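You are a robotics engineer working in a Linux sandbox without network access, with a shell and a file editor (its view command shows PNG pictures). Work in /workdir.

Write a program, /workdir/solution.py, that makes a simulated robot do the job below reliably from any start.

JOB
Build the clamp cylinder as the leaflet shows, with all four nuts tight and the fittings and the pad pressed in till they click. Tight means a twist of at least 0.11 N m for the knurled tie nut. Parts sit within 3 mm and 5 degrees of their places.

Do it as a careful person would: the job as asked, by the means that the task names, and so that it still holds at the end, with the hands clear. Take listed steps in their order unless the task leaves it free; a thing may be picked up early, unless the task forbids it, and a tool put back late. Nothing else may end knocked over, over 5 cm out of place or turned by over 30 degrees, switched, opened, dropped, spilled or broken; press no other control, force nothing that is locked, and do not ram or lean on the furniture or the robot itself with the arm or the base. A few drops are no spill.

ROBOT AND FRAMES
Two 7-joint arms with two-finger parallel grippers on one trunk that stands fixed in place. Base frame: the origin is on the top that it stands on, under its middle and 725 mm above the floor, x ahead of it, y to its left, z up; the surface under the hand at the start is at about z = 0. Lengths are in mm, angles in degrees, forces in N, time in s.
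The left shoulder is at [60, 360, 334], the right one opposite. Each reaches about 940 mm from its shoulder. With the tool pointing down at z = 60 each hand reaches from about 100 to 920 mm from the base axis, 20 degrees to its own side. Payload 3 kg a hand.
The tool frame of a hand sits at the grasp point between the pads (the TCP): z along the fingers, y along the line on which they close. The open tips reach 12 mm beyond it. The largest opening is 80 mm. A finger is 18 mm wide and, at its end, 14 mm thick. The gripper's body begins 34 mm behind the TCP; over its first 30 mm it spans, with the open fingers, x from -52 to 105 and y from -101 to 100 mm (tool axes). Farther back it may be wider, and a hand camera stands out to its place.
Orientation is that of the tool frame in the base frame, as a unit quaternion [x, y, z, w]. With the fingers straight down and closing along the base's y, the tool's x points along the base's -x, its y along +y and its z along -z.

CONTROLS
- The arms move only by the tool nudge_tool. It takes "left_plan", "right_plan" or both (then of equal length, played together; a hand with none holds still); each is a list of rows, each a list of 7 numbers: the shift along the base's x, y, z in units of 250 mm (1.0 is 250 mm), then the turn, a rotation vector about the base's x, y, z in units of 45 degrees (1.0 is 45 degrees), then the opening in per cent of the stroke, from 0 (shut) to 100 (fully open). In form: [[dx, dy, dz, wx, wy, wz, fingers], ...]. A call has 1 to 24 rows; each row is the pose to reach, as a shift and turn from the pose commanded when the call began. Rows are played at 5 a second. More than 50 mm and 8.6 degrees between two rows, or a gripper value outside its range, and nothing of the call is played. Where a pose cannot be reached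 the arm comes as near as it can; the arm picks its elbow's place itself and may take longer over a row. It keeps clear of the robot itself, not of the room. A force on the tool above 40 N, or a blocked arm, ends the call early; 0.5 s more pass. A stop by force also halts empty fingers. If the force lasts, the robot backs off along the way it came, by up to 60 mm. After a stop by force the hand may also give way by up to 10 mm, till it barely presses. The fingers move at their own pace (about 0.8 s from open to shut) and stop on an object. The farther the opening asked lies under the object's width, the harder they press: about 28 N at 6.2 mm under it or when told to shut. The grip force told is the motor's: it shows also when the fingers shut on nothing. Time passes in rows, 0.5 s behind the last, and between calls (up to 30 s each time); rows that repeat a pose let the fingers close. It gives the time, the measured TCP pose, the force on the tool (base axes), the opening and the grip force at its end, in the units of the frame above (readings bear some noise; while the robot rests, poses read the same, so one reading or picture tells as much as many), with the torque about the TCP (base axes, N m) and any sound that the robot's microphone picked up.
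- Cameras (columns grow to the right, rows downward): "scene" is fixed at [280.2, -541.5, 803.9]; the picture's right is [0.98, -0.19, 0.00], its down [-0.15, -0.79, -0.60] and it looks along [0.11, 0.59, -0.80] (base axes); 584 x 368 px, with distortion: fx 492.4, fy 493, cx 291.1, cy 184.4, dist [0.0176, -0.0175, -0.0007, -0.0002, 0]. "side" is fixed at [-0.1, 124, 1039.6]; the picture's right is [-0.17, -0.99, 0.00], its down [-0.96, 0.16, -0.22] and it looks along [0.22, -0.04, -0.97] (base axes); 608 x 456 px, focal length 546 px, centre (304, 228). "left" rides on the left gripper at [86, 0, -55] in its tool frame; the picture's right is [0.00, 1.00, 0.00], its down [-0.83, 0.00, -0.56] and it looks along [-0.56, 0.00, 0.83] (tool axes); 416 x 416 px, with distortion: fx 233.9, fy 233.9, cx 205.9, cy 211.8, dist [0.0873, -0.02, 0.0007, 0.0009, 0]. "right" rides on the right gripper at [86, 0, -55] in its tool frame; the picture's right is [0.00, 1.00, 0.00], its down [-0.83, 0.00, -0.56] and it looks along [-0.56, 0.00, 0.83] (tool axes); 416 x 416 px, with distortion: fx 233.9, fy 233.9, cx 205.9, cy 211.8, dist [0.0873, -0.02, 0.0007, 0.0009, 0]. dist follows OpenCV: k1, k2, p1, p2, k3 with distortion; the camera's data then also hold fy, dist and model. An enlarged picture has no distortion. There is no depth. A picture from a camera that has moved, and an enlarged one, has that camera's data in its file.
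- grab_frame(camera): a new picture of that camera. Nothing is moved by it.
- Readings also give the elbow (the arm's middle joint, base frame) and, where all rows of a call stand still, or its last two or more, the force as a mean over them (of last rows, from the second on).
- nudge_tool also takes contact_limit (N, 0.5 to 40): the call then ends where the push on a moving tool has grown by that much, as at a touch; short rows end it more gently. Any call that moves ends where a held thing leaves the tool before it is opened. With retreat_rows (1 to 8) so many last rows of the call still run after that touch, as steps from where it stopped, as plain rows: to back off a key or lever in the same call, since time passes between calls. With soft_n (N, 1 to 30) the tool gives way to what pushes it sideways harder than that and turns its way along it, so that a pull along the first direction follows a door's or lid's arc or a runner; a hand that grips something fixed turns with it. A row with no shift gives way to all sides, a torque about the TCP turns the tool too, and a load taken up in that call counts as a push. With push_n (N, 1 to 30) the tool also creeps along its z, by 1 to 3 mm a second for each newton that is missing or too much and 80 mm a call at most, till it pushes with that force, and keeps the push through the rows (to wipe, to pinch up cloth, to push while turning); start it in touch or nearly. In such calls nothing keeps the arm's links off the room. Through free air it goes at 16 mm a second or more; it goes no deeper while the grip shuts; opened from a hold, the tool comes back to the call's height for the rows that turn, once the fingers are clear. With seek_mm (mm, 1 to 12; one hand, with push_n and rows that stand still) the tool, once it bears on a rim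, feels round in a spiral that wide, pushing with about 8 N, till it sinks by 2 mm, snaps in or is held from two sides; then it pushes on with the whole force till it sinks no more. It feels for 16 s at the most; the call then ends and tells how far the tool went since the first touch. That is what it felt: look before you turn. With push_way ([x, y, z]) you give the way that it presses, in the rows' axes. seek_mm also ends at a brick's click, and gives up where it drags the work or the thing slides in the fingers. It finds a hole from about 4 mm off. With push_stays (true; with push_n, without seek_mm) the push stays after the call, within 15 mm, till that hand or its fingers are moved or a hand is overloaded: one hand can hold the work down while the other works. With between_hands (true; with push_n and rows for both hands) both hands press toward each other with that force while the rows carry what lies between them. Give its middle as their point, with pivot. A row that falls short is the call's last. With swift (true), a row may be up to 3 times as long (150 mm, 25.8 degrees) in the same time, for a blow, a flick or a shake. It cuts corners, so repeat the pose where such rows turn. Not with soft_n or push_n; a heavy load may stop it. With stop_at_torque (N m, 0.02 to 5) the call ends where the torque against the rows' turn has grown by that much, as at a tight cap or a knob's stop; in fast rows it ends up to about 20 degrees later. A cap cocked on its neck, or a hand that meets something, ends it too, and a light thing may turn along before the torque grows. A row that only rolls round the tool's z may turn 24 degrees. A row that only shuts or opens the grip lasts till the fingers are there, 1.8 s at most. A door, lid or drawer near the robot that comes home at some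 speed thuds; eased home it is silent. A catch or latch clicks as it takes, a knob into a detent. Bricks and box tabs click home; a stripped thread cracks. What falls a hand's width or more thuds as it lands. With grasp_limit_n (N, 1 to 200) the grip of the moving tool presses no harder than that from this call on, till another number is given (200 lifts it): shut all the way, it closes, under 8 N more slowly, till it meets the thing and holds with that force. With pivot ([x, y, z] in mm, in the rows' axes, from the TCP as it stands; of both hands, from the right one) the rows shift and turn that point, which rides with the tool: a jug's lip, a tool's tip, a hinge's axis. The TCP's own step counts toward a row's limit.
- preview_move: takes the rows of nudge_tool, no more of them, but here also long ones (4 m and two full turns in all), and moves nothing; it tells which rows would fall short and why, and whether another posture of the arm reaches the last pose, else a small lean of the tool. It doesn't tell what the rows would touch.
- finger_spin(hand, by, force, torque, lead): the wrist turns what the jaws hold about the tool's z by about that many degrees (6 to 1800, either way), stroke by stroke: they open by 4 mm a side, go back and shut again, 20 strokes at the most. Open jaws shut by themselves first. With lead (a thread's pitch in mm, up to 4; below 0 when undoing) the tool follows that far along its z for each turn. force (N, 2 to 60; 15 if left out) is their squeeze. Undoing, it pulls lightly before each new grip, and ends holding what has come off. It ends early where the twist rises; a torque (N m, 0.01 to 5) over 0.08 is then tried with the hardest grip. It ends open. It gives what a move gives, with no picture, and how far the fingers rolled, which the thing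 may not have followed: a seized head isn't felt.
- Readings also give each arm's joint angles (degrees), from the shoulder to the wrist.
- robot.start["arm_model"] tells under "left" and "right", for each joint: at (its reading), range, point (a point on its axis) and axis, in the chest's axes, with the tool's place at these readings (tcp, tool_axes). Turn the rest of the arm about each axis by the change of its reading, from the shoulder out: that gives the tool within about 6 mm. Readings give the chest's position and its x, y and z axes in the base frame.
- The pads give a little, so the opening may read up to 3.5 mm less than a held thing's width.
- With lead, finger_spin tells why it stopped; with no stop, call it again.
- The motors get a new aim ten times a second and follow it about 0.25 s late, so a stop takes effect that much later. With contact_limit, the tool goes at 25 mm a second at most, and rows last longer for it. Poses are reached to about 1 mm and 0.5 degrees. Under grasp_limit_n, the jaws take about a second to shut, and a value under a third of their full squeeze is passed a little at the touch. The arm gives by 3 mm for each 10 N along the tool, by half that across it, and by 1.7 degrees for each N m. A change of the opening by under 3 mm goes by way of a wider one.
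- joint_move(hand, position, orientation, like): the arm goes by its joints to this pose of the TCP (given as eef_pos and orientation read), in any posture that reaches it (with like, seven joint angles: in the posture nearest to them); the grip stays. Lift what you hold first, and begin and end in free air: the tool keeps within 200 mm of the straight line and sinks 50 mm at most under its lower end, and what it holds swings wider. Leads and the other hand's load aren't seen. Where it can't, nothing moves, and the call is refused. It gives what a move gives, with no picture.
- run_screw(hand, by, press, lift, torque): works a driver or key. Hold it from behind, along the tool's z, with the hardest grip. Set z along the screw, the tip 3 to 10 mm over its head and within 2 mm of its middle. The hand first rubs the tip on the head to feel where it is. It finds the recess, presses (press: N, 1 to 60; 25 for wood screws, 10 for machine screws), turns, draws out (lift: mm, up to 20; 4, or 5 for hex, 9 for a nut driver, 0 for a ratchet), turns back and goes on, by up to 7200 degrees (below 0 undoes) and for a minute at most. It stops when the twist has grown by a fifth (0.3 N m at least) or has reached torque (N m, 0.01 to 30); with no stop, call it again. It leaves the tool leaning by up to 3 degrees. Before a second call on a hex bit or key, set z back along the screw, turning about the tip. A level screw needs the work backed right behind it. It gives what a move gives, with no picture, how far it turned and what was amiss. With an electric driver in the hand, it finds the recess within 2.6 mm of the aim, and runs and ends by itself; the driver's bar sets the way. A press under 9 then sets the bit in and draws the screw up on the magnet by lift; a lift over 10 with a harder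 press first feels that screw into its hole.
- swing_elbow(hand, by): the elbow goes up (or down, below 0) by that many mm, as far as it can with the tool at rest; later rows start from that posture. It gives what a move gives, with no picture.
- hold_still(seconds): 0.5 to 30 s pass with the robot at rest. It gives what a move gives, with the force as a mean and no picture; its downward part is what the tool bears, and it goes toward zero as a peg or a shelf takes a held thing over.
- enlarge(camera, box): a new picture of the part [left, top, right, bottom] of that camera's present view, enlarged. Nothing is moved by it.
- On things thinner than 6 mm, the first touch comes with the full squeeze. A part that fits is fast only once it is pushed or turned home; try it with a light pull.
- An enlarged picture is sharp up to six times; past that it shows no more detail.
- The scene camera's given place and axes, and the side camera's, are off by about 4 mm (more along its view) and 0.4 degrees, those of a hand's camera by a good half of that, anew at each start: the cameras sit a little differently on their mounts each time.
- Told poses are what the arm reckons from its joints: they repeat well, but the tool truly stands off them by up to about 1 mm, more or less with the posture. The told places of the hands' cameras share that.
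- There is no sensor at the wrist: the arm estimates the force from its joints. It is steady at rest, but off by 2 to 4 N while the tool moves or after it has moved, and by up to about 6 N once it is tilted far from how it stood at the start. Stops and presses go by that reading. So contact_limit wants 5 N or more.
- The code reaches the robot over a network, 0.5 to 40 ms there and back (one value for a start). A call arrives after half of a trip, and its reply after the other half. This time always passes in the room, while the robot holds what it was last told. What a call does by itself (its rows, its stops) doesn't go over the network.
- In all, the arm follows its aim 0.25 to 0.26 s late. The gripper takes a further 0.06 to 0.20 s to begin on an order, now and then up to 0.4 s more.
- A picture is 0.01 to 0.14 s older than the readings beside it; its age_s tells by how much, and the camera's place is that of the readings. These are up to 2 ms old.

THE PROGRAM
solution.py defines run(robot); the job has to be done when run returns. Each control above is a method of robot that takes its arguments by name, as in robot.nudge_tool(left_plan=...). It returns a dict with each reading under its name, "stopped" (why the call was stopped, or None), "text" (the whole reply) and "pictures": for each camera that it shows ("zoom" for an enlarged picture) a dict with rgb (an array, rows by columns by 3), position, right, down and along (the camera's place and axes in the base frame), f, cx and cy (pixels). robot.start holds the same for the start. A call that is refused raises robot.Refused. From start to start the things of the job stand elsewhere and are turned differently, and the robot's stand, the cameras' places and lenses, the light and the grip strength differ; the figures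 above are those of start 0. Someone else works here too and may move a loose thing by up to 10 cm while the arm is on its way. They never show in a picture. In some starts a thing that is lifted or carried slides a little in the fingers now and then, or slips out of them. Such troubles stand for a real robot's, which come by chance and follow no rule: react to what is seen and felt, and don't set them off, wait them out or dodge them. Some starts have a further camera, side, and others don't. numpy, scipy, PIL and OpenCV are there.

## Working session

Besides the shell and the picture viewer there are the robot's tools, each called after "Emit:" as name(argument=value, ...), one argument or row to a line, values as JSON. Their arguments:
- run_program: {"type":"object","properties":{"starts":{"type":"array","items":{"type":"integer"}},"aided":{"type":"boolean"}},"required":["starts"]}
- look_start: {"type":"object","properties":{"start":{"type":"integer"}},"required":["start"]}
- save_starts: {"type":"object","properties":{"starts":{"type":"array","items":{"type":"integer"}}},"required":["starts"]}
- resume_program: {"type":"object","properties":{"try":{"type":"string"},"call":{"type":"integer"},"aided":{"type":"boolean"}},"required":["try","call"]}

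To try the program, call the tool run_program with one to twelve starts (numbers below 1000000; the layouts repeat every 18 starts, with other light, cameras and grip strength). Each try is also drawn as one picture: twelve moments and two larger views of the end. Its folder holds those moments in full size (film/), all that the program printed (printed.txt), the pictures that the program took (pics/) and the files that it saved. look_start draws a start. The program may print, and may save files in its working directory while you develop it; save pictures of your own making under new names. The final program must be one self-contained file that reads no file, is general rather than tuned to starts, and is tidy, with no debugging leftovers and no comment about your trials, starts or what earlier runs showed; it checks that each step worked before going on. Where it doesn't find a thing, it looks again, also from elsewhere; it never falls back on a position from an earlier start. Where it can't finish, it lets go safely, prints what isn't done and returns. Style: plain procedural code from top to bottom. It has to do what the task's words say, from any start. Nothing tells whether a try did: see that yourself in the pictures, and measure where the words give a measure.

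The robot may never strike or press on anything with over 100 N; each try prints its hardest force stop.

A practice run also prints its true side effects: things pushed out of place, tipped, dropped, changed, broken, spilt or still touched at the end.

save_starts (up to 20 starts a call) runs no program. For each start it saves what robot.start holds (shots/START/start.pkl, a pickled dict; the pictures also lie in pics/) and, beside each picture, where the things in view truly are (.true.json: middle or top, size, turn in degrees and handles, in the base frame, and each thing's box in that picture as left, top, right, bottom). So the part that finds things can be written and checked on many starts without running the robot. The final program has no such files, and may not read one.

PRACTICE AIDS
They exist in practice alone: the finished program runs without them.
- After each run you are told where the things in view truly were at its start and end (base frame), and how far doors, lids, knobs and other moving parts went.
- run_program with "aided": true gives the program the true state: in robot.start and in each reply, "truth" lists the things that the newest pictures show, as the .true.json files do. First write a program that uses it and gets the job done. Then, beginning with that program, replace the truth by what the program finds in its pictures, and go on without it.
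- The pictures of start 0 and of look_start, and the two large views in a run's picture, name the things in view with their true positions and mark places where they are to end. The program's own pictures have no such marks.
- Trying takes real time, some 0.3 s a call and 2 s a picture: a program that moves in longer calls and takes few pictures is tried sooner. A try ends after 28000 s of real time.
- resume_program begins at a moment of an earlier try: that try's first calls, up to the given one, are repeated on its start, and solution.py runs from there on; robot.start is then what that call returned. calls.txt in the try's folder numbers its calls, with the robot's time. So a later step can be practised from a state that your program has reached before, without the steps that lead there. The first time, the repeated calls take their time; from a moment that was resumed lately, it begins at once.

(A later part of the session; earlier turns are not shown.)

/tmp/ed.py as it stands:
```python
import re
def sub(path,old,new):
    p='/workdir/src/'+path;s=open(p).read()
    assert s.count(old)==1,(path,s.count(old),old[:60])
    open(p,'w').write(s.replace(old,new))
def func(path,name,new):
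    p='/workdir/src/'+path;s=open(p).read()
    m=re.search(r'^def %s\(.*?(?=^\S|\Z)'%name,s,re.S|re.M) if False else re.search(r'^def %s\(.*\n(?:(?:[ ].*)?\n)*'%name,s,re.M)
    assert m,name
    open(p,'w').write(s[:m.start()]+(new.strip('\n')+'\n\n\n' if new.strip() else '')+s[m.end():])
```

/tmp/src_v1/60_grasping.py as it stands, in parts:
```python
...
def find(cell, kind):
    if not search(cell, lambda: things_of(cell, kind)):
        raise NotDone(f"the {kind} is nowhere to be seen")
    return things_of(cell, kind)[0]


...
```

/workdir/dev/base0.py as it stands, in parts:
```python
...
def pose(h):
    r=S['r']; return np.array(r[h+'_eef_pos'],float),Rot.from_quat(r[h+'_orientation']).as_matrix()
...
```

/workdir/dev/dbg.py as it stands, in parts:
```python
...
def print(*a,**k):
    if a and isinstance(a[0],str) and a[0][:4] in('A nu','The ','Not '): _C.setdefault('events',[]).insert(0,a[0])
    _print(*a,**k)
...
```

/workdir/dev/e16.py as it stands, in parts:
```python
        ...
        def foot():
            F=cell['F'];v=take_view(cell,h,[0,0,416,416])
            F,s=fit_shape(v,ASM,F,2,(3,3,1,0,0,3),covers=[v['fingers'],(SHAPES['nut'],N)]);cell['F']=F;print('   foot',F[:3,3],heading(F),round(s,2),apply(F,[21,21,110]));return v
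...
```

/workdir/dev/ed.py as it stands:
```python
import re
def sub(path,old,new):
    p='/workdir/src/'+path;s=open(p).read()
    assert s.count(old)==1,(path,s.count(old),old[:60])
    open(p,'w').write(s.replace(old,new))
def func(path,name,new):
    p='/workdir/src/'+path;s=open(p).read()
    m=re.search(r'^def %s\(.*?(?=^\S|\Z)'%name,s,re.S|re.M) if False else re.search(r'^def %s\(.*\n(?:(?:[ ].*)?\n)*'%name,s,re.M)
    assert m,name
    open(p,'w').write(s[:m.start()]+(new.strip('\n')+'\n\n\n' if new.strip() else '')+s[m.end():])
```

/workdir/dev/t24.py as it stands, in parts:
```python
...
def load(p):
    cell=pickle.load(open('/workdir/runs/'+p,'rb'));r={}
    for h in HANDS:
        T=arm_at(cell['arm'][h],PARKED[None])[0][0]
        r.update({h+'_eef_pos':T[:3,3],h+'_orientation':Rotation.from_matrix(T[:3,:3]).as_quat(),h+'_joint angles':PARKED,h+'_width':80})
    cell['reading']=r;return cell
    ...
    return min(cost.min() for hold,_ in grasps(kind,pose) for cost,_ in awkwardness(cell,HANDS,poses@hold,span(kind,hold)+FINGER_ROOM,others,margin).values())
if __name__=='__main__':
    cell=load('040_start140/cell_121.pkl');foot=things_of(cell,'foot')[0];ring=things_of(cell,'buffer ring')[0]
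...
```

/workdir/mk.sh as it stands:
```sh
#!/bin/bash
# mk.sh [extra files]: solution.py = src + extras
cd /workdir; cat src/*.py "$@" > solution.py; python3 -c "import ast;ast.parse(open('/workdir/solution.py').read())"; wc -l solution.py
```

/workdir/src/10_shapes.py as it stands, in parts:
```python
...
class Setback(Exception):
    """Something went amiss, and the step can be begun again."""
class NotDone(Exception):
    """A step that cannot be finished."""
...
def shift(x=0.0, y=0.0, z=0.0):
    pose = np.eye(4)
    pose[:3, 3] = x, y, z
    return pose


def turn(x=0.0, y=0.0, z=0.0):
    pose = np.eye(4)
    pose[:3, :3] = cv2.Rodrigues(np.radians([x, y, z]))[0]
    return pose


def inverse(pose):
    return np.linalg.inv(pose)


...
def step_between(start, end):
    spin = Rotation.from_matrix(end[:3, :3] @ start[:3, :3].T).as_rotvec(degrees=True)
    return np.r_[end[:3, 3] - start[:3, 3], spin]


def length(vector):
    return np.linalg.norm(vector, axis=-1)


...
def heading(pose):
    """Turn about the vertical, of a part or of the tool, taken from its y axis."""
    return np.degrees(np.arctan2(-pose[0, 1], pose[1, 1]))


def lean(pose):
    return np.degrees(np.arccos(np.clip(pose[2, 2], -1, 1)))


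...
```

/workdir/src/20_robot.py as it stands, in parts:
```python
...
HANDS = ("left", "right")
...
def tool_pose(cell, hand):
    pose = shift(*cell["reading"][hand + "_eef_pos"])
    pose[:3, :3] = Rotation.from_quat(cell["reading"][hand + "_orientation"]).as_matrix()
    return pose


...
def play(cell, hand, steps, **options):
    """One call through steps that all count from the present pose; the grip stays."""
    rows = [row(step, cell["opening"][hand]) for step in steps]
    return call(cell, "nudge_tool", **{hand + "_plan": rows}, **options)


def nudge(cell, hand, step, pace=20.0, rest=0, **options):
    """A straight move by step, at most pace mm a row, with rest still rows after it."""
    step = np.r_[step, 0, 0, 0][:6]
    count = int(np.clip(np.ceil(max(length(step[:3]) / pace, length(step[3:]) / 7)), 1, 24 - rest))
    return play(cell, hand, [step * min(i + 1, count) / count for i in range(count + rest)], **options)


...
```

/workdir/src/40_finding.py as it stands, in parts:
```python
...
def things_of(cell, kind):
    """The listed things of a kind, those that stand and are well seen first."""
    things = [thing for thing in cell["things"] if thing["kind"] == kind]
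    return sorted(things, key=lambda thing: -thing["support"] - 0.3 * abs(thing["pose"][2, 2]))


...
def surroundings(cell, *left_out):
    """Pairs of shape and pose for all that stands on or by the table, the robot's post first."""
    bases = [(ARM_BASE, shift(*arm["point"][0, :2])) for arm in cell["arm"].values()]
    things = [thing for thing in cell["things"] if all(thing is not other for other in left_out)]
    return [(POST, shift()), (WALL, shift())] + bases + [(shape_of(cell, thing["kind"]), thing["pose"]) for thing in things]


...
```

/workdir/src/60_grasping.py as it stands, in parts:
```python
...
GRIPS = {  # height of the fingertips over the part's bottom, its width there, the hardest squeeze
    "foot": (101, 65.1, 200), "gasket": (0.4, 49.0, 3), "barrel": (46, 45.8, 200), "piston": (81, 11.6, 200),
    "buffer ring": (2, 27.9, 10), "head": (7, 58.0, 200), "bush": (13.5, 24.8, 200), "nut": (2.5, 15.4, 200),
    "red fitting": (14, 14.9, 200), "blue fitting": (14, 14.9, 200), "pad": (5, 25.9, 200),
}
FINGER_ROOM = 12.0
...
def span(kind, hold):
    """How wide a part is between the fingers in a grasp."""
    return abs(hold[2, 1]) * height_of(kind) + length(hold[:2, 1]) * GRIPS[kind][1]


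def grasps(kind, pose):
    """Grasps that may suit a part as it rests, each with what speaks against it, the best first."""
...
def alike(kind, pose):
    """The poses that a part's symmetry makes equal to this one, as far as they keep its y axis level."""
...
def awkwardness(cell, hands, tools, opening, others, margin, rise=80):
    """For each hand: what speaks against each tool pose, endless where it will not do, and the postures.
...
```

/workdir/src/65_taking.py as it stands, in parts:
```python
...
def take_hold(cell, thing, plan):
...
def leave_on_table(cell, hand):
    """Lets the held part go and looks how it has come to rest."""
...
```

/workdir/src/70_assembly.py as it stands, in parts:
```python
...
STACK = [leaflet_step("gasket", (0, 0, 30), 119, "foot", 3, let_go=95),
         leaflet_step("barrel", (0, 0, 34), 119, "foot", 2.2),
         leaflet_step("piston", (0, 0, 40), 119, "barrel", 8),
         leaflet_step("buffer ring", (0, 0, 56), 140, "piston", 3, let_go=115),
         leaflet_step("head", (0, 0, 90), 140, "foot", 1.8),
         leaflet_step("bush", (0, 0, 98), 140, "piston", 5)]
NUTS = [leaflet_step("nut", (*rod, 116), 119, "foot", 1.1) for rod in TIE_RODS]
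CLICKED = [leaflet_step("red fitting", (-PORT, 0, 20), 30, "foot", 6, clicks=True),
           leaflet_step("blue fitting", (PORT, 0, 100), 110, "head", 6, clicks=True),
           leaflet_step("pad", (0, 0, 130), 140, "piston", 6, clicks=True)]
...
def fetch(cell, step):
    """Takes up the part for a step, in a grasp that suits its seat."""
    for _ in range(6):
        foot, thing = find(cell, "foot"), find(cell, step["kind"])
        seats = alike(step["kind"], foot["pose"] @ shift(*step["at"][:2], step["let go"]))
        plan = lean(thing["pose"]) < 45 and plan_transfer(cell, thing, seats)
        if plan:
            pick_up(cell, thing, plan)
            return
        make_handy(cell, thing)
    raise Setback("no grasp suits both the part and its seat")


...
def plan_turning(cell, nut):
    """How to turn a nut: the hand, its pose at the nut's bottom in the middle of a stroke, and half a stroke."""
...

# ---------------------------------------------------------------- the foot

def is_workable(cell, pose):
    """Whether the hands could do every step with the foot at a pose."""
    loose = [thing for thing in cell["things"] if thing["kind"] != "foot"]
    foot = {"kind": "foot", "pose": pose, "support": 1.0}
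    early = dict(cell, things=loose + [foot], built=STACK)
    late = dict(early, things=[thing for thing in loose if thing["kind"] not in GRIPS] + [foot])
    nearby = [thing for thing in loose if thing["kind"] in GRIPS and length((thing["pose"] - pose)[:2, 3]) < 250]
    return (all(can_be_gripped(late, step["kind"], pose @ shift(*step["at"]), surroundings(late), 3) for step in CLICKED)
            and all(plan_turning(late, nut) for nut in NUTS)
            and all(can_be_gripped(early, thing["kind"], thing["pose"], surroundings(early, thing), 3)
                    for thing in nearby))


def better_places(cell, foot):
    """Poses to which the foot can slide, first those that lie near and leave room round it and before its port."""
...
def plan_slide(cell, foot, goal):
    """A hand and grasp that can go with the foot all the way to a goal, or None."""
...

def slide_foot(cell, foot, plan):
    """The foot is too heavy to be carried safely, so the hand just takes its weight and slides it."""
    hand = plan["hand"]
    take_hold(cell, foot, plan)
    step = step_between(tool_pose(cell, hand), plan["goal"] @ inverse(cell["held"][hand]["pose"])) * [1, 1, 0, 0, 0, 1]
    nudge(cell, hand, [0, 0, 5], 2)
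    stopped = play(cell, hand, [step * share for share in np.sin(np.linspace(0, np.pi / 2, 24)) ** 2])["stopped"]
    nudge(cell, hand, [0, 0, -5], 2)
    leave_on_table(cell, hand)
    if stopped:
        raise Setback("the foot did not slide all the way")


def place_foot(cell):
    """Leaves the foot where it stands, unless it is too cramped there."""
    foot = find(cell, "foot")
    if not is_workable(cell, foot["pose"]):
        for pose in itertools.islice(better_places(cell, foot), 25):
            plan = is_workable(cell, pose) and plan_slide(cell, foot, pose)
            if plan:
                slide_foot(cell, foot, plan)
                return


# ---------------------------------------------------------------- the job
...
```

```bash
cd /workdir; ls runs/048_start156; head -c 9000 runs/048_start156/calls.txt | cut -c1-260
```

```text
calls.txt
film
film.png
pics
printed.txt
solution.py
1 0.9 s nudge_tool
2 2.1 s nudge_tool
3 3.6 s nudge_tool
4 3.7 s enlarge
5 3.7 s enlarge
6 5.3 s nudge_tool
7 5.4 s enlarge
8 5.4 s enlarge
9 5.5 s enlarge
10 7.3 s enlarge
11 9.5 s enlarge
12 9.6 s enlarge
13 10.4 s enlarge
14 11.5 s enlarge
15 11.7 s enlarge
16 11.8 s enlarge
17 12.1 s enlarge
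18 12.4 s enlarge
19 14.5 s enlarge
20 14.6 s enlarge
21 18.6 s enlarge
22 22.7 s enlarge
23 27.2 s enlarge
24 28.4 s enlarge
25 28.5 s enlarge
26 29.7 s enlarge
27 30.4 s enlarge
28 31.6 s enlarge
29 32.8 s enlarge
30 33.1 s enlarge
31 37.5 s enlarge
32 41.9 s enlarge
33 42.5 s enlarge
34 43.8 s enlarge
35 45.0 s enlarge
36 45.1 s enlarge
37 45.3 s enlarge
38 45.9 s enlarge
39 48.8 s nudge_tool
40 51.0 s joint_move
41 52.6 s nudge_tool
42 52.7 s enlarge
43 53.0 s enlarge
44 55.3 s enlarge
45 75.1 s nudge_tool
46 77.9 s joint_move
47 80.7 s joint_move
48 85.3 s nudge_tool
49 88.1 s joint_move
50 88.1 s enlarge
51 88.3 s enlarge
52 89.5 s enlarge
53 89.8 s enlarge
54 91.4 s nudge_tool
55 91.4 s enlarge
56 93.5 s nudge_tool
57 94.7 s nudge_tool
58 95.8 s nudge_tool
59 101.1 s nudge_tool
60 102.3 s nudge_tool
61 103.6 s nudge_tool
62 105.3 s nudge_tool
63 105.3 s enlarge
64 105.5 s enlarge
65 107.3 s enlarge
66 112.3 s nudge_tool
67 112.3 s enlarge
68 112.5 s enlarge
69 114.8 s enlarge
70 115.5 s enlarge
71 117.4 s nudge_tool
72 117.5 s enlarge
73 118.7 s nudge_tool
74 121.3 s nudge_tool
75 121.4 s enlarge
76 122.5 s nudge_tool
77 125.4 s nudge_tool
78 125.5 s enlarge
79 125.7 s enlarge
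80 127.0 s nudge_tool
81 127.1 s enlarge
82 128.0 s nudge_tool
83 131.4 s nudge_tool
84 132.3 s nudge_tool
85 134.0 s nudge_tool
86 134.1 s enlarge
87 134.3 s enlarge
88 138.7 s nudge_tool
89 138.8 s enlarge
90 139.0 s enlarge
91 139.7 s enlarge
92 141.1 s enlarge
93 142.8 s nudge_tool
94 142.8 s enlarge
95 144.5 s nudge_tool
96 145.8 s nudge_tool
97 145.9 s enlarge
98 147.1 s nudge_tool
99 150.1 s nudge_tool
100 150.2 s enlarge
101 150.4 s enlarge
102 151.8 s nudge_tool
103 151.8 s enlarge
104 152.8 s nudge_tool
105 158.1 s nudge_tool
106 160.4 s nudge_tool
107 161.8 s nudge_tool
108 163.6 s nudge_tool
109 163.6 s enlarge
110 163.9 s enlarge
111 168.4 s nudge_tool
112 168.4 s enlarge
113 168.6 s enlarge
114 170.3 s nudge_tool
115 170.3 s enlarge
116 172.2 s nudge_tool
117 173.3 s nudge_tool
118 173.3 s enlarge
119 174.5 s nudge_tool
120 177.1 s nudge_tool
121 177.2 s enlarge
122 177.4 s enlarge
123 178.8 s nudge_tool
124 178.8 s enlarge
125 179.8 s nudge_tool
126 185.2 s nudge_tool
127 186.9 s nudge_tool
128 188.0 s nudge_tool
129 189.2 s nudge_tool
130 189.2 s enlarge
131 189.4 s enlarge
132 196.3 s nudge_tool
133 199.1 s joint_move
134 204.5 s nudge_tool
135 206.4 s joint_move
136 206.4 s enlarge
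137 206.6 s enlarge
138 208.4 s nudge_tool
139 208.4 s enlarge
140 209.9 s nudge_tool
141 211.6 s nudge_tool
142 211.6 s enlarge
143 212.8 s nudge_tool
144 215.6 s nudge_tool
145 215.6 s enlarge
146 215.9 s enlarge
147 217.8 s nudge_tool
148 217.8 s enlarge
149 218.8 s nudge_tool
150 222.4 s nudge_tool
151 223.5 s nudge_tool
152 224.9 s nudge_tool
153 224.9 s enlarge
154 225.2 s enlarge
155 232.6 s nudge_tool
156 235.0 s joint_move
157 240.8 s nudge_tool
158 243.0 s nudge_tool
159 244.7 s joint_move
160 244.7 s enlarge
161 244.9 s enlarge
162 246.2 s enlarge
163 247.6 s enlarge
164 248.7 s enlarge
165 249.8 s enlarge
166 250.0 s enlarge
167 250.0 s enlarge
168 250.2 s enlarge
169 252.0 s enlarge
170 252.1 s enlarge
171 253.2 s enlarge
172 254.4 s enlarge
173 255.6 s enlarge
174 258.0 s nudge_tool
175 262.2 s nudge_tool
176 262.2 s enlarge
177 262.4 s enlarge
178 263.5 s enlarge
179 264.7 s enlarge
180 264.9 s enlarge
181 266.4 s nudge_tool
182 266.5 s enlarge
183 268.1 s nudge_tool
184 269.5 s nudge_tool
185 269.5 s enlarge
186 270.7 s nudge_tool
187 272.9 s nudge_tool
188 273.0 s enlarge
189 273.2 s enlarge
190 274.6 s nudge_tool
191 275.4 s nudge_tool
192 279.9 s nudge_tool
193 280.9 s nudge_tool
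194 282.4 s nudge_tool
195 282.4 s enlarge
196 282.7 s enlarge
197 287.2 s nudge_tool
198 287.3 s enlarge
199 287.4 s enlarge
200 289.2 s nudge_tool
201 289.3 s enlarge
202 290.5 s nudge_tool
203 291.8 s nudge_tool
204 291.8 s enlarge
205 293.0 s nudge_tool
206 295.7 s nudge_tool
207 295.8 s enlarge
208 296.1 s enlarge
209 297.5 s nudge_tool
210 297.5 s enlarge
211 298.6 s nudge_tool
212 302.2 s nudge_tool
213 303.3 s nudge_tool
214 308.3 s nudge_tool
215 309.7 s nudge_tool
216 311.1 s nudge_tool
217 311.1 s enlarge
218 311.4 s enlarge
219 318.3 s nudge_tool
220 318.4 s enlarge
221 318.6 s enlarge
222 319.5 s enlarge
223 320.5 s enlarge
224 322.3 s nudge_tool
225 322.3 s enlarge
226 323.7 s nudge_tool
227 325.2 s nudge_tool
228 325.3 s enlarge
229 326.4 s nudge_tool
230 330.9 s nudge_tool
231 331.0 s enlarge
232 331.5 s enlarge
233 332.8 s nudge_tool
234 332.9 s enlarge
235 334.1 s nudge_tool
236 335.7 s nudge_tool
237 336.6 s nudge_tool
238 337.7 s nudge_tool
239 337.7 s enlarge
240 338.2 s enlarge
241 339.4 s nudge_tool
242 339.4 s enlarge
243 340.9 s nudge_tool
244 340.9 s enlarge
245 342.3 s nudge_tool
246 344.0 s nudge_tool
247 344.0 s enlarge
248 349.4 s nudge_tool
249 349.4 s enlarge
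250 354.1 s nudge_tool
251 354.2 s enlarge
252 359.7 s nudge_tool
253 359.8 s enlarge
254 364.5 s nudge_tool
255 364.5 s enlarge
256 369.7 s nudge_tool
257 369.7 s enlarge
258 374.5 s nudge_tool
259 374.5 s enlarge
260 379.7 s nudge_tool
261 379.7 s enlarge
262 384.5 s nudge_tool
263 384.5 s enlarge
264 389.6 s nudge_tool
265 389.7 s enlarge
266 394.4 s nudge_tool
267 394.5 s enlarge
268 400.0 s nudge_tool
269 400.1 s enlarge
270 404.8 s nudge_tool
271 404.9 s enlarge
272 410.0 s nudge_tool
273 410.1 s enlarge
274 414.8 s nudge_tool
275 414.8 s enlarge
276 416.4 s nudge_tool
277 416.4 s enlarge
278 418.0 s nudge_tool
279 418.0 s enlarge
280 419.6 s nudge_tool
281 420.6 s nudge_tool
282 422.3 s nudge_tool
283 424.5 s nudge_tool
284 425.7 s nudge_tool
285 427.2 s nudge_tool
286 429.4 s nudge_tool
287 430.7 s nudge_tool
288 432.2 s nudge_tool
289 434.4 s nudge_tool
290 436.2 s nudge_tool
291 437.8 s nudge_tool
292 440.1 s nudge_tool
293 441.6 s nudge_tool
294 443.3 s nudge_tool
295 444.6 s nudge_tool
296 449.4 s nudge_tool
297 449.5 s enlarge
298 449.6 s enlarge
299 452.2 s nudge_tool
300 452.2 s enlarge
301 453.7 s nudge_tool
302 455.0 s nudge_tool
303 455.0 s enlarge
304 456.2 s nudge_tool
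305 459.1 s nudge_tool
306 459.2 s enlarge
307 459.6 s enlarge
308 461.2 s nudge_tool
309 461.3 s enlarge
310 462.5 s nudge_tool
311 463.6 s nudge_tool
312 464.8 s nudge_tool
313 472.9 s nudge_tool
314 473.8 s nudge_tool
315 474.9 s nudge_tool
316 475.0 s enlarge
317 475.4 s enlarge
318 477.4 s nudge_tool
319 477.4 s enlarge
320 478.9 s nudge_tool
321 479.0 s enlarge
322 480.4 s nudge_tool
323 482.0 s nudge_tool
324 482.0 s enlarge
325 487.2 s nudge_tool
326 487.2 s enlarge
327 492.0 s nudge_tool
328 492.0 s enlarge
329 497.2 s nudge_tool
330 497.2 s enlarge
331 502.0 s nudge_tool
332 502.0 s enlarge
333 507.5 s nudge_tool
334 507.5 s enlarge
335 512.4 s nudge_tool
336 512.4 s enlarge
337 517.6 s nudge_tool
338 517.6 s enlarge
339 522.4 s nudge_tool
340 522.4 s enlarge
341 527.5 s nudge_tool
342 527.6 s enlarge
343 532.3 s nudge_tool
344 532.4 s enlarge
345 537.5 s nudge_tool
346 537.5 s enlarge
347 542.3 s nudge_tool
348 542.3 s enlarge
349 547.5 s nudge_tool
350 547.5 s enlarge
351 548.5 s nudge_tool
352 548.5 s enlarge
353 550.1 s nudge_tool
354 550.1 s enlarge
355 552.1 s nudge_tool
356 553.3 s nudge_tool
357 555.0 s nudge_tool
358 557.2 s nudge_tool
359 557.9 s nudge_tool
360 559.7 s nudge_tool
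361 561.8 s nudge_tool
362 562.6 s nudge_tool
363 564.3 s nudge_tool
364 566.6 s nudge_tool
365 567.4 s nudge_tool
366 569.1 s nudge_tool
367 571.3 s nudge_tool
368 572.1 s nudge_tool
369 573.8 s nudge_tool
370 575.1 s nudge_tool
371 579.1 s nudge_tool
372 579.1 s enlarge
373 579.2 s enlarge
374 581.0 s nudge_tool
375 581.1 s enlarge
376 582.5 s nudge_tool
377 583.6 s nudge_tool
378 583.6 s enlarge
379 584.8 s nudge_tool
380 587.7 s nudge_tool
381 589.6 s joint_move
382 589.7 s enlarge
383 590.2 s enlarge
384 591.6 s nudge_tool
385 591.7 s enlarge
386 593.0 s nudge_tool
387 594.7 s nudge_tool
388 595.6 s nudge_tool
389 596.8 s nudge_tool
390 596.8 s enlarge
391 597.2 s enlarge
392 598.7 s nudge_tool
393 598.8 s enlarge
394 600.3 s nudge_tool
395 600.4 s enlarge
396 601.8 s nudge_tool
397 603.4 s nudge_tool
398 603.5 s enlarge
399 608.6 s nudge_tool
400 608.6 s enlarge
401 613.4 s nudge_tool
402 613.5 s enlarge
403 618.6 s nudge_tool
404 618.6 s enlarge
405 623.4 s nudge_tool
406 623.4 s enlarge
407 628.6 s nudge_tool
408 628.6 s enlarge
409 633.4 s nudge_tool
410 633.4 s enlarge
411 638.6 s nudge_tool
412 638.6 s enlarge
413 643.4 s nudge_tool
414 643.4 s enlarge
415 648.6 s nudge_tool
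416 648.6 s enlarge
417 653.4 s nudge_tool
418 653.4 s enlarge
419 658.6 s nudge_tool
420 658.6 s enlarge
421 663.5 s nudge_tool
422 663.5 s enlarge
423 668.7 s nudge_tool
424 668.7 s enlarge
425 673.5 s nudge_tool
426 67
```

```bash
cd /workdir; ls runs/048_start156/pics | head -70 | tr '\n' ' '; ls runs/048_start156/film; python3 - <<'E'
from PIL import Image
import glob
fs=sorted(glob.glob('/workdir/runs/048_start156/pics/*.png'))
print(len(fs))
E
grep -n "slide_foot\|is_workable\|take_hold" runs/041_start138/printed.txt | head -20
```

```text
000_left.json 000_left.png 000_right.json 000_right.png 000_scene.json 000_scene.png 000_side.json 000_side.png 004_zoom.json 004_zoom.png 005_zoom.json 005_zoom.png 008_zoom.json 008_zoom.png 009_zoom.json 009_zoom.png 010_zoom.json 010_zoom.png 011_zoom.json 011_zoom.png 012_zoom.json 012_zoom.png 013_zoom.json 013_zoom.png 014_zoom.json 014_zoom.png 016_zoom.json 016_zoom.png 017_zoom.json 017_zoom.png 018_zoom.json 018_zoom.png 019_zoom.json 019_zoom.png 020_zoom.json 020_zoom.png 021_zoom.json 021_zoom.png 022_zoom.json 022_zoom.png 023_zoom.json 023_zoom.png 025_zoom.json 025_zoom.png 026_zoom.json 026_zoom.png 028_zoom.json 028_zoom.png 029_zoom.json 029_zoom.png 030_zoom.json 030_zoom.png 031_zoom.json 031_zoom.png 032_zoom.json 032_zoom.png 033_zoom.json 033_zoom.png 035_zoom.json 035_zoom.png 036_zoom.json 036_zoom.png 037_zoom.json 037_zoom.png 039_zoom.json 039_zoom.png 040_zoom.json 040_zoom.png 041_zoom.json 041_zoom.png 00_0s.png
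01_94s.png
02_199s.png
03_390s.png
04_760s.png
05_1055s.png
06_1304s.png
07_1782s.png
08_2429s.png
09_2987s.png
10_3485s.png
11_4042s.png
1385
43:  48.9   is_workable (False, '[149.6 -86.1   0. ] h10 l0') (2.2s)
44:  48.9   is_workable (True, '[200. -80.   0.] h85 l0') (20.0s)
```

```bash
cd /workdir; cat > dev/footonly.py <<'E'


STEPS=[]
E
cat > dev/fo2.py <<'E'
_ds=do_step
def do_step(cell,number): raise NotDone('foot only')
def stand_back(cell): pass
E
./mk.sh dev/dbg.py dev/fo2.py
```

```text
2122 solution.py
```

Emit:
run_program(
  starts=[156],
)

```text
start 156: the program ran to its end; ended at 119 s after 79 calls; force stops 0; side effects: none; picture: runs/049_start156/film.png
truly, at the start (base frame, mm): cylinder foot middle [151.0, -84.0, 60.0], turned 10.0 degrees; barrel gasket middle [363.0, 211.0, 14.0], turned -107.0 degrees; cylinder barrel middle [509.0, 77.0, 30.0], turned -27.0 degrees; piston middle [279.0, 156.0, 50.0], turned -27.0 degrees; buffer ring middle [179.0, 236.0, 5.0], turned 52.0 degrees; cylinder head middle [320.0, -96.0, 10.0], turned -6.0 degrees; rod bush middle [479.0, -220.0, 11.0], turned -54.0 degrees; knurled tie nut middle [441.0, 138.0, 7.0], turned 16.0 degrees; knurled tie nut middle [227.0, -192.0, 7.0], turned 169.0 degrees; knurled tie nut middle [497.0, -7.0, 7.0], turned 151.0 degrees; knurled tie nut middle [533.0, -156.0, 7.0], turned -41.0 degrees; red air fitting middle [223.0, 31.0, 16.0], turned 29.0 degrees; blue air fitting middle [396.0, 59.0, 16.0], turned -17.0 degrees; pressure pad middle [262.0, 336.0, 9.0], turned -139.0 degrees; cylinder leaflet middle [579.0, 350.0, 133.0], turned -88.0 degrees; fitting block middle [445.0, -100.0, 10.0], turned -90.0 degrees
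truly, at the end (base frame, mm): cylinder foot middle [201.0, -97.0, 60.0], turned 99.0 degrees; barrel gasket middle [363.0, 211.0, 14.0], turned -107.0 degrees; cylinder barrel middle [509.0, 77.0, 30.0], turned -27.0 degrees; piston middle [279.0, 156.0, 50.0], turned -27.0 degrees; buffer ring middle [179.0, 236.0, 5.0], turned 52.0 degrees; cylinder head middle [320.0, -96.0, 10.0], turned -6.0 degrees; rod bush middle [479.0, -220.0, 11.0], turned -54.0 degrees; knurled tie nut middle [441.0, 138.0, 7.0], turned 16.0 degrees; knurled tie nut middle [227.0, -192.0, 7.0], turned 169.0 degrees; knurled tie nut middle [497.0, -7.0, 7.0], turned 151.0 degrees; knurled tie nut middle [533.0, -156.0, 7.0], turned -41.0 degrees; red air fitting middle [223.0, 31.0, 16.0], turned 29.0 degrees; blue air fitting middle [396.0, 59.0, 16.0], turned -17.0 degrees; pressure pad middle [262.0, 336.0, 9.0], turned -139.0 degrees; fitting block middle [445.0, -100.0, 10.0], turned -90.0 degrees; gasket rest middle [363.0, 211.0, 6.0], turned -107.0 degrees
06.3   forget foot (0.0s)
 107.4    #72 l nudge 3  [171.7, -106.1, 115.4] F [-0.8, 0.1, -15.4] w 64.8 24.9 [ 58  17  12 130  18  50  36]  
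 112.8    #73 l nudge 24  [201.5, -97.6, 120.4] F [0.2, 0.2, -15.5] w 64.8 25.4 [ 58  10  14 144  56  19  73]  
 113.9    #74 l nudge 3  [201.3, -97.7, 118.9] F [-1.5, -2.2, -2.8] w 64.8 25.3 [ 58  10  14 144  57  19  72]  
 116.2    #75 l nudge 1  [201.3, -96.2, 119.1] F [0.2, -0.9, -1.5] w 77.0 0.1 [ 58  10  14 144  56  19  73]  
 117.9    #76 l nudge 6  [201.9, -97.5, 184.8] F [-0.7, -0.9, -1.9] w 77.0 0.0 [ 58   0  13 146  45  27  85]  
 117.9   recognise v48 ['foot'] [0] -> ('foot', 0.74, '[199.9 -97.1   0. ] h99 l0') (1.5s)
Not done: gasket, barrel, piston, buffer ring, head, bush, nut, nut, nut, nut, red fitting, blue fitting, pad (foot only).
                                                                                                                                                                                                                                                                                                                                                                                                                                                                                                                                                                                                                                                                                                                                                                                                                                                                                                                                                                                                                                                                                                                                                                                                                                                                                                                                                                                                                                                                                                                                                            
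END t=118 real=213 built=0 ['Not done: gasket, barrel, piston, buffer ring, head, bush, nut, nut, nut, nut, red fitting, blue fitting, pad (foot only).', '88 foot: the foot did not slide all the way']
```

```bash
cd /workdir; sed -n '/=== foot/,$p' runs/049_start156/printed.txt | cut -c1-260 | head -90
```

```text
  42.5 place_foot ========== foot call 42 real 96
  42.5   is_workable (False, '[148.2 -85.6   0. ] h11 l0') (0.6s)
  42.5   is_workable (True, '[200. -80.   0.] h86 l0') (4.3s)
  42.5   plan_transfer ('left', 24, 'tilt 12', '[148.2 -85.6   0. ] h11 l0') (3.4s)
  42.5   route 15 (0.0s)
  60.9    #43 r nudge 15  [429.1, -631.2, 300.6] F [0.8, 0.3, 0.0] w 79.9 0.0 [-12 -14 -23 138  -5  55 -16]  
  63.0    #44 r joint 0  [429.7, -631.3, 300.0] F [1.5, -1.5, 1.0] w 79.9 0.2 [ 36 -35 -66 135 -35  64   6]  
  65.8    #45 l joint 0  [429.1, 631.8, 300.6] F [0.2, -0.3, 0.3] w 79.9 0.1 [-35 -13   0 138   0  55 -21]  
  65.8   route 19 (0.1s)
  70.3    #46 l nudge 19  [149.1, -86.0, 193.6] F [0.6, 0.1, -0.1] w 77.0 0.0 [  0   5  77 138   3  50  39]  
  73.2    #47 l joint 0  [149.5, -86.1, 193.7] F [-0.1, 0.0, -1.8] w 77.0 0.0 [ 62   0  13 138  10  49  34]  
  73.2   recognise v36 ['pad'] [0] -> None (0.4s)
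  73.2     fit close_in v37 0.75 [ 1.8  2.8  0.   0.   0.  -0.2]
  73.2   fit_in_views ('[150.1 -82.8   0. ] h10 l0', array([ 0.1, -0. ,  0. ,  0. ,  0. , -0. ])) (0.1s)
  75.7    #52 l nudge 5  [150.5, -83.5, 139.6] F [-0.1, -0.5, -1.9] w 77.0 0.1 [ 62   7  13 139   8  42  34]  
  75.7     fit close_in v39 0.73 [-0.   0.1  0.   0.   0.  -0.1]
  75.7   fit_in_views ('[150.1 -82.8   0. ] h10 l0', array([ 0. , -0.1,  0. ,  0. ,  0. ,  0. ])) (0.1s)
  77.7    #54 l nudge 6 {'contact_limit': 8} [150.8, -83.5, 114.1] F [-0.3, -0.2, -0.5] w 77.0 0.2 [ 62  11  13 140   8  38  34]  
  79.4    #55 l nudge 2  [150.6, -83.9, 114.2] F [-1.4, -3.1, -0.6] w 64.8 24.9 [ 62  11  13 140   8  38  34]  
  79.4   forget foot (0.0s)
  80.5    #56 l nudge 3  [150.5, -82.8, 114.7] F [-1.7, -2.1, -9.6] w 64.8 24.9 [ 62  11  13 140   8  38  34]  
  83.9    #57 l nudge 24  [177.5, -79.2, 117.5] F [1.3, 2.8, -7.3] w 5.5 24.1 [ 61   9  11 143  19  31  61]  row 15 (left hand): the held thing left the tool; the commanded pose is now the measured one
  85.0    #58 l nudge 3  [177.9, -79.4, 116.2] F [0.4, 4.9, 4.0] w 5.5 24.5 [ 61   9  11 143  19  30  61]  
  86.7    #59 l nudge 1  [178.2, -79.7, 116.4] F [-0.8, -1.3, -0.5] w 77.0 0.0 [ 61   9  11 143  19  30  61]  
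  88.5    #60 l nudge 6  [176.9, -80.0, 183.8] F [-1.7, 0.3, -1.4] w 77.0 0.1 [ 60   0  11 143  17  41  63]  
  88.5   recognise v41 ['foot'] [0] -> ('foot', 0.71, '[ 171.2 -106.     0. ] h24 l0') (1.6s)
  88.5 !! Setback in slide_foot: the foot did not slide all the way
  88.5 place_foot ========== foot call 63 real 166
  88.5   is_workable (False, '[ 171.2 -106.     0. ] h24 l0') (1.2s)
  88.5   is_workable (True, '[ 200. -100.    0.] h99 l0') (3.1s)
  88.5   plan_transfer ('left', 18, 'tilt 24', '[ 171.2 -106.     0. ] h24 l0') (2.9s)
  88.5   route 4 (0.1s)
 100.9    #64 l nudge 4  [173.2, -107.2, 194.3] F [-0.6, -0.5, -1.3] w 77.0 0.1 [ 58   8  12 128  18  60  37]  
 100.9     fit close_in v44 0.70 [-0.3  0.2  0.   0.   0.   0.1]
 100.9   fit_in_views ('[ 171.  -105.8    0. ] h24 l0', array([0.1, 0. , 0. , 0. , 0. , 0. ])) (0.0s)
 102.9    #68 l nudge 5  [172.9, -106.6, 139.7] F [-1.4, 0.8, -1.3] w 77.0 0.0 [ 58  14  12 129  19  53  36]  
 102.9     fit close_in v46 0.70 [ 0.2 -0.3  0.   0.   0.  -0.1]
 102.9   fit_in_views ('[ 171.1 -106.     0. ] h24 l0', array([-0.1,  0.1,  0. ,  0. ,  0. ,  0.1])) (0.1s)
 105.0    #70 l nudge 6 {'contact_limit': 8} [173.2, -106.9, 115.1] F [-1.6, -0.2, -1.4] w 77.0 0.1 [ 58  17  12 129  19  50  35]  
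 106.3    #71 l nudge 2  [173.0, -107.2, 114.6] F [-1.5, -0.3, -1.4] w 64.8 24.9 [ 58  17  12 129  19  50  35]  
 106.3   forget foot (0.0s)
 107.4    #72 l nudge 3  [171.7, -106.1, 115.4] F [-0.8, 0.1, -15.4] w 64.8 24.9 [ 58  17  12 130  18  50  36]  
 112.8    #73 l nudge 24  [201.5, -97.6, 120.4] F [0.2, 0.2, -15.5] w 64.8 25.4 [ 58  10  14 144  56  19  73]  
 113.9    #74 l nudge 3  [201.3, -97.7, 118.9] F [-1.5, -2.2, -2.8] w 64.8 25.3 [ 58  10  14 144  57  19  72]  
 116.2    #75 l nudge 1  [201.3, -96.2, 119.1] F [0.2, -0.9, -1.5] w 77.0 0.1 [ 58  10  14 144  56  19  73]  
 117.9    #76 l nudge 6  [201.9, -97.5, 184.8] F [-0.7, -0.9, -1.9] w 77.0 0.0 [ 58   0  13 146  45  27  85]  
 117.9   recognise v48 ['foot'] [0] -> ('foot', 0.74, '[199.9 -97.1   0. ] h99 l0') (1.5s)
Not done: gasket, barrel, piston, buffer ring, head, bush, nut, nut, nut, nut, red fitting, blue fitting, pad (foot only).
                                                                                                                                                                                                                                                                    
END t=118 real=213 built=0 ['Not done: gasket, barrel, piston, buffer ring, head, bush, nut, nut, nut, nut, red fitting, blue fitting, pad (foot only).', '88 foot: the foot did not slide all the way']
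```

```bash
cd /workdir; ./mk.sh; for d in runs/04[01]_*; do echo -n "$d $(( ${d##*start} % 18 )): "; grep -h "is_workable" $d/printed.txt | sed 's/.*is_workable//' | tr '\n' ';' | cut -c1-420; echo; done
cat > dev/t25.py <<'E'
import sys,glob,re
exec(open('/workdir/dev/t24.py').read().split("if __name__")[0])
def first(run): return run+'/cell_%d.pkl'%min(int(re.findall(r'cell_(\d+)',f)[0]) for f in glob.glob('/workdir/runs/'+run+'/cell_*.pkl'))
def costs(cell,pose):
    loose=[t for t in cell['things'] if t['kind']!='foot'];foot={'kind':'foot','pose':pose,'support':1.0}
    early=dict(cell,things=loose+[foot],built=STACK);late=dict(early,things=[t for t in loose if t['kind'] not in GRIPS]+[foot])
    nearby=[t for t in loose if t['kind'] in GRIPS and length((t['pose']-pose)[:2,3])<250]
    def b(c,k,p,o):
        poses=np.array(alike(k,p));m=np.inf
        for hold,_ in grasps(k,p):
            m=min(m,*(cost.min() for cost,_ in awkwardness(c,HANDS,poses@hold,span(k,hold)+FINGER_ROOM,o,3).values()))
            if m<20: break
        return m
    r={'@'+s['kind'][:4]:b(late,s['kind'],pose@shift(*s['at']),surroundings(late)) for s in CLICKED}
    r['turn']=max((plan_turning(late,n) or {'cost':np.inf})['cost'] for n in NUTS)
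    r.update({t['kind'][:4]+str(i):b(early,t['kind'],t['pose'],surroundings(early,t)) for i,t in enumerate(nearby)})
    return {k:round(float(min(v,999))) for k,v in r.items() if v>=20}
if __name__=='__main__':
  for run in sys.argv[1:]:
    cell=load(first(run));foot=things_of(cell,'foot')[0];print(run)
    for p in [foot['pose']]+list(itertools.islice(better_places(cell,foot),25)):
        t=time.time();print('  ',p[:2,3],round(heading(p)),costs(cell,p),'%.1fs'%(time.time()-t),flush=True)
E
(timeout 200 python3 dev/t25.py 040_start140 > /tmp/a.txt &  timeout 200 python3 dev/t25.py 041_start138 > /tmp/b.txt; wait); cat /tmp/a.txt /tmp/b.txt
```

```text
2035 solution.py
runs/040_start126 0:  (True, '[326.7 104.4   0. ] h33 l0') (4.6s);

runs/040_start127 1:  (True, '[400.4 283.    0. ] h121 l0') (5.2s);

runs/040_start128 2:  (True, '[317.  114.3   0. ] h2 l0') (3.7s);

runs/040_start129 3:  (True, '[345.5 151.2   0. ] h-156 l0') (2.8s);

runs/040_start130 4:  (False, '[308.1 385.2   0. ] h-27 l0') (1.3s); (True, '[320. 340.   0.] h-52 l0') (5.0s);

runs/040_start131 5:  (True, '[308.3 -36.9   0. ] h-129 l0') (2.4s);

runs/040_start132 6:  (True, '[195.6  62.3   0. ] h-176 l0') (5.0s);

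runs/040_start140 14:  (False, '[310.9 282.5   0. ] h3 l0') (3.1s); (False, '[340. 280.   0.] h28 l0') (6.6s); (False, '[360. 260.   0.] h3 l0') (9.8s); (False, '[360. 260.   0.] h-47 l0') (10.3s); (False, '[360. 300.   0.] h53 l0') (10.0s); (False, '[300. 260.   0.] h28 l0') (8.9s); (False, '[380. 280.   0.] h28 l0') (7.4s); (True, '[380. 280.   0.] h-22 l0') (5.7s);

runs/041_start133 7:  (False, '[171.4 -21.6   0. ] h-4 l0') (0.4s); (True, '[ 280. -140.    0.] h-4 l0') (3.4s);

runs/041_start134 8:  (True, '[434.8 230.    0. ] h-89 l0') (8.1s);

runs/041_start135 9:  (True, '[320.1   7.8   0. ] h64 l0') (18.9s);

runs/041_start136 10:  (True, '[219.   83.2   0. ] h169 l0') (5.4s);

runs/041_start137 11:  (True, '[326.7  60.5   0. ] h178 l0') (6.2s);

runs/041_start138 12:  (False, '[149.6 -86.1   0. ] h10 l0') (2.2s); (True, '[200. -80.   0.] h85 l0') (20.0s);

runs/041_start139 13:  (True, '[271.7 -79.3   0. ] h166 l0') (14.6s);

runs/041_start141 15:  (True, '[271.4  -9.2   0. ] h-113 l0') (3.0s);

runs/041_start142 16:  (True, '[616.3  11.7   0. ] h76 l0') (7.6s);

runs/041_start143 17:  (True, '[376.9 229.1   0. ] h-67 l0') (13.7s);

040_start140
   [310.9 282.5] 3 {'@red ': 999, 'buff4': 999} 5.3s
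   [340. 280.] 28 {'buff3': 107} 4.4s
   [360. 260.] 3 {'@red ': 21, 'buff3': 82} 5.2s
   [360. 260.] -47 {'@red ': 35, 'buff3': 81} 5.3s
   [360. 300.] 53 {'buff3': 81} 4.4s
   [300. 260.] 28 {'buff4': 999} 8.6s
   [380. 280.] 28 {'buff3': 81} 4.6s
   [380. 280.] -22 {'@red ': 37, 'buff3': 40} 5.1s
   [400. 260.] 3 {'buff3': 39} 4.4s
   [400. 300.] 3 {'buff3': 39} 4.3s
   [380. 280.] 78 {'buff3': 39} 3.8s
   [400. 260.] -47 {'@red ': 25, 'buff3': 39} 4.7s
   [400. 260.] 53 {'buff3': 39} 4.1s
   [400. 300.] 53 {'buff3': 39} 4.2s
   [420. 280.] -22 {} 2.3s
   [420. 280.] 28 {} 2.7s
   [420. 240.] 28 {} 3.2s
   [420. 320.] 28 {} 2.4s
   [400. 300.] 103 {'buff3': 39} 3.9s
   [300. 260.] -22 {'@red ': 999, 'buff4': 999} 7.8s
   [240. 200.] 78 {'red 1': 22, 'blue2': 999, 'buff4': 999, 'head6': 26} 9.5s
   [440. 260.] 3 {} 2.7s
   [440. 300.] 3 {} 2.2s
   [280. 280.] -47 {'@red ': 999, 'buff4': 999} 8.6s
   [440. 300.] 78 {} 2.0s
041_start138
   [149.6 -86.1] 10 {'@red ': 999, 'turn': 38} 6.3s
   [200. -80.] 85 {'turn': 22} 4.7s
   [200. -80.] -90 {'turn': 21} 4.3s
```

```bash
cd /workdir; cat > /tmp/e.py <<'E'
exec(open('/workdir/dev/ed.py').read())
func('60_grasping.py','can_be_gripped','''
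def can_be_gripped(cell, kind, pose, others, limit):
    """Whether some grasp of a part at a pose is less awkward than a limit."""
    poses = np.array(alike(kind, pose))
    return any(cost.min() < limit for hold, _ in grasps(kind, pose) for cost, _ in
               awkwardness(cell, HANDS, poses @ hold, span(kind, hold) + FINGER_ROOM, others, 3).values())
''')
sub('70_assembly.py','''# ---------------------------------------------------------------- the foot

def is_workable(cell, pose):
    """Whether the hands could do every step with the foot at a pose."""''','''# ---------------------------------------------------------------- the foot

EASY, FAIR, BEARABLE = 25.0, 42.0, 55.0  # grades of awkwardness
FOOT_LIFT = 9.0


def is_workable(cell, pose, limit):
    """Whether, with the foot at a pose, the hands could do every step in grasps less awkward than a limit."""''')
sub('70_assembly.py','''    return (all(can_be_gripped(late, step["kind"], pose @ shift(*step["at"]), surroundings(late), 3) for step in CLICKED)
            and all(plan_turning(late, nut) for nut in NUTS)
            and all(can_be_gripped(early, thing["kind"], thing["pose"], surroundings(early, thing), 3)
                    for thing in nearby))
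''','''    grips = [(late, step["kind"], pose @ shift(*step["at"]), surroundings(late)) for step in CLICKED]
    grips += [(early, thing["kind"], thing["pose"], surroundings(early, thing)) for thing in nearby]
    return all(can_be_gripped(*grip, limit) for grip in grips) and all(plan_turning(late, nut) for nut in NUTS)
''')
func('70_assembly.py','slide_foot','''
def slide_foot(cell, foot, plan):
    """The foot is too heavy to be carried high, so the hand lifts it just off the table and slides it along."""
    hand = plan["hand"]
    take_hold(cell, foot, plan)
    level = tool_pose(cell, hand)[2, 3]
    step = step_between(tool_pose(cell, hand), plan["goal"] @ inverse(cell["held"][hand]["pose"])) * [1, 1, 0, 0, 0, 1]
    nudge(cell, hand, [0, 0, FOOT_LIFT], 2, rest=6)
    play(cell, hand, [step * share for share in np.sin(np.linspace(0, np.pi / 2, 24)) ** 2])
    nudge(cell, hand, [0, 0, level - tool_pose(cell, hand)[2, 3]], 1.5)
    leave_on_table(cell, hand)
    if length(step_between(find(cell, "foot")["pose"], plan["goal"])) > 10:
        raise Setback("the foot has not come along to its new place")
''')
func('70_assembly.py','place_foot','''
def place_foot(cell):
    """Leaves the foot where it stands, unless it is too cramped there."""
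    foot = find(cell, "foot")
    if not is_workable(cell, foot["pose"], BEARABLE):
        for limit, pose in itertools.product((EASY, FAIR, BEARABLE), itertools.islice(better_places(cell, foot), 25)):
            plan = is_workable(cell, pose, limit) and plan_slide(cell, foot, pose)
            if plan:
                slide_foot(cell, foot, plan)
                return
''')
sub('70_assembly.py','''    for _ in range(6):
        foot, thing = find''','''    for _ in range(8):
        foot, thing = find''')
sub('70_assembly.py','raise Setback("no grasp suits both the part and its seat")','raise NotDone("no grasp suits both the part and its seat")')
E
python3 /tmp/e.py; grep -n "can_be_gripped" src/*; ./mk.sh
cat > dev/t26.py <<'E'
import sys
exec(open('/workdir/dev/t25.py').read().split("if __name__=='__main__':\n  for")[0])
def slide_foot(cell,foot,plan): print('   ->',plan['goal'][:2,3],round(heading(plan['goal'])),plan['hand'],round(plan['cost']),'tilt',round(180-lean(plan['hold'])),costs(cell,plan['goal']),flush=True)
for arg in sys.argv[1:]:
    run,*p=arg.split(',');cell=load(first(run));foot=things_of(cell,'foot')[0]
    if p: foot['pose']=shift(float(p[0]),float(p[1]))@turn(z=float(p[2]))
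    print(arg,costs(cell,foot['pose']),flush=True);t=time.time();place_foot(cell);print('   %.0fs'%(time.time()-t),flush=True)
E
(timeout 150 python3 dev/t26.py 040_start130 041_start133 040_start140 > /tmp/a.txt 2>&1 &  timeout 150 python3 dev/t26.py 041_start138 041_start138,202,-105,13 041_start138,171,-106,24 041_start138,190,-110,40 041_start138,180,-70,20 041_start138,205,-108,10 041_start138,200,-100,20 > /tmp/b.txt 2>&1; wait); cat /tmp/a.txt /tmp/b.txt
```

```text
src/60_grasping.py:113:def can_be_gripped(cell, kind, pose, others, limit):
src/70_assembly.py:383:    return all(can_be_gripped(*grip, limit) for grip in grips) and all(plan_turning(late, nut) for nut in NUTS)
2040 solution.py
040_start130 {'@red ': 999, 'turn': 999}
   -> [360. 340.] -52 right 17 tilt 0 {}
   21s
041_start133 {'@red ': 999, 'turn': 36}
   -> [ 280. -140.] -4 left 19 tilt 24 {'@red ': 24}
   14s
040_start140 {'@red ': 999, 'buff4': 999}
   -> [420. 280.] -22 right 13 tilt 0 {}
   56s
041_start138 {'@red ': 999, 'turn': 38}
   -> [200. -80.] 85 left 23 tilt 12 {'turn': 22}
   24s
041_start138,202,-105,13 {'@red ': 999}
   11s
041_start138,171,-106,24 {'@red ': 999, 'turn': 32}
   -> [ 200. -100.] 99 left 21 tilt 24 {'turn': 20}
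   20s
041_start138,190,-110,40 {'@red ': 999, 'turn': 26}
   10s
041_start138,180,-70,20 {'@red ': 999, 'turn': 27}
   -> [200. -80.] 95 left 19 tilt 12 {'turn': 21}
   21s
041_start138,205,-108,10 {'@red ': 999}
   10s
041_start138,200,-100,20 {'@red ': 999, 'turn': 21}
   10s
```

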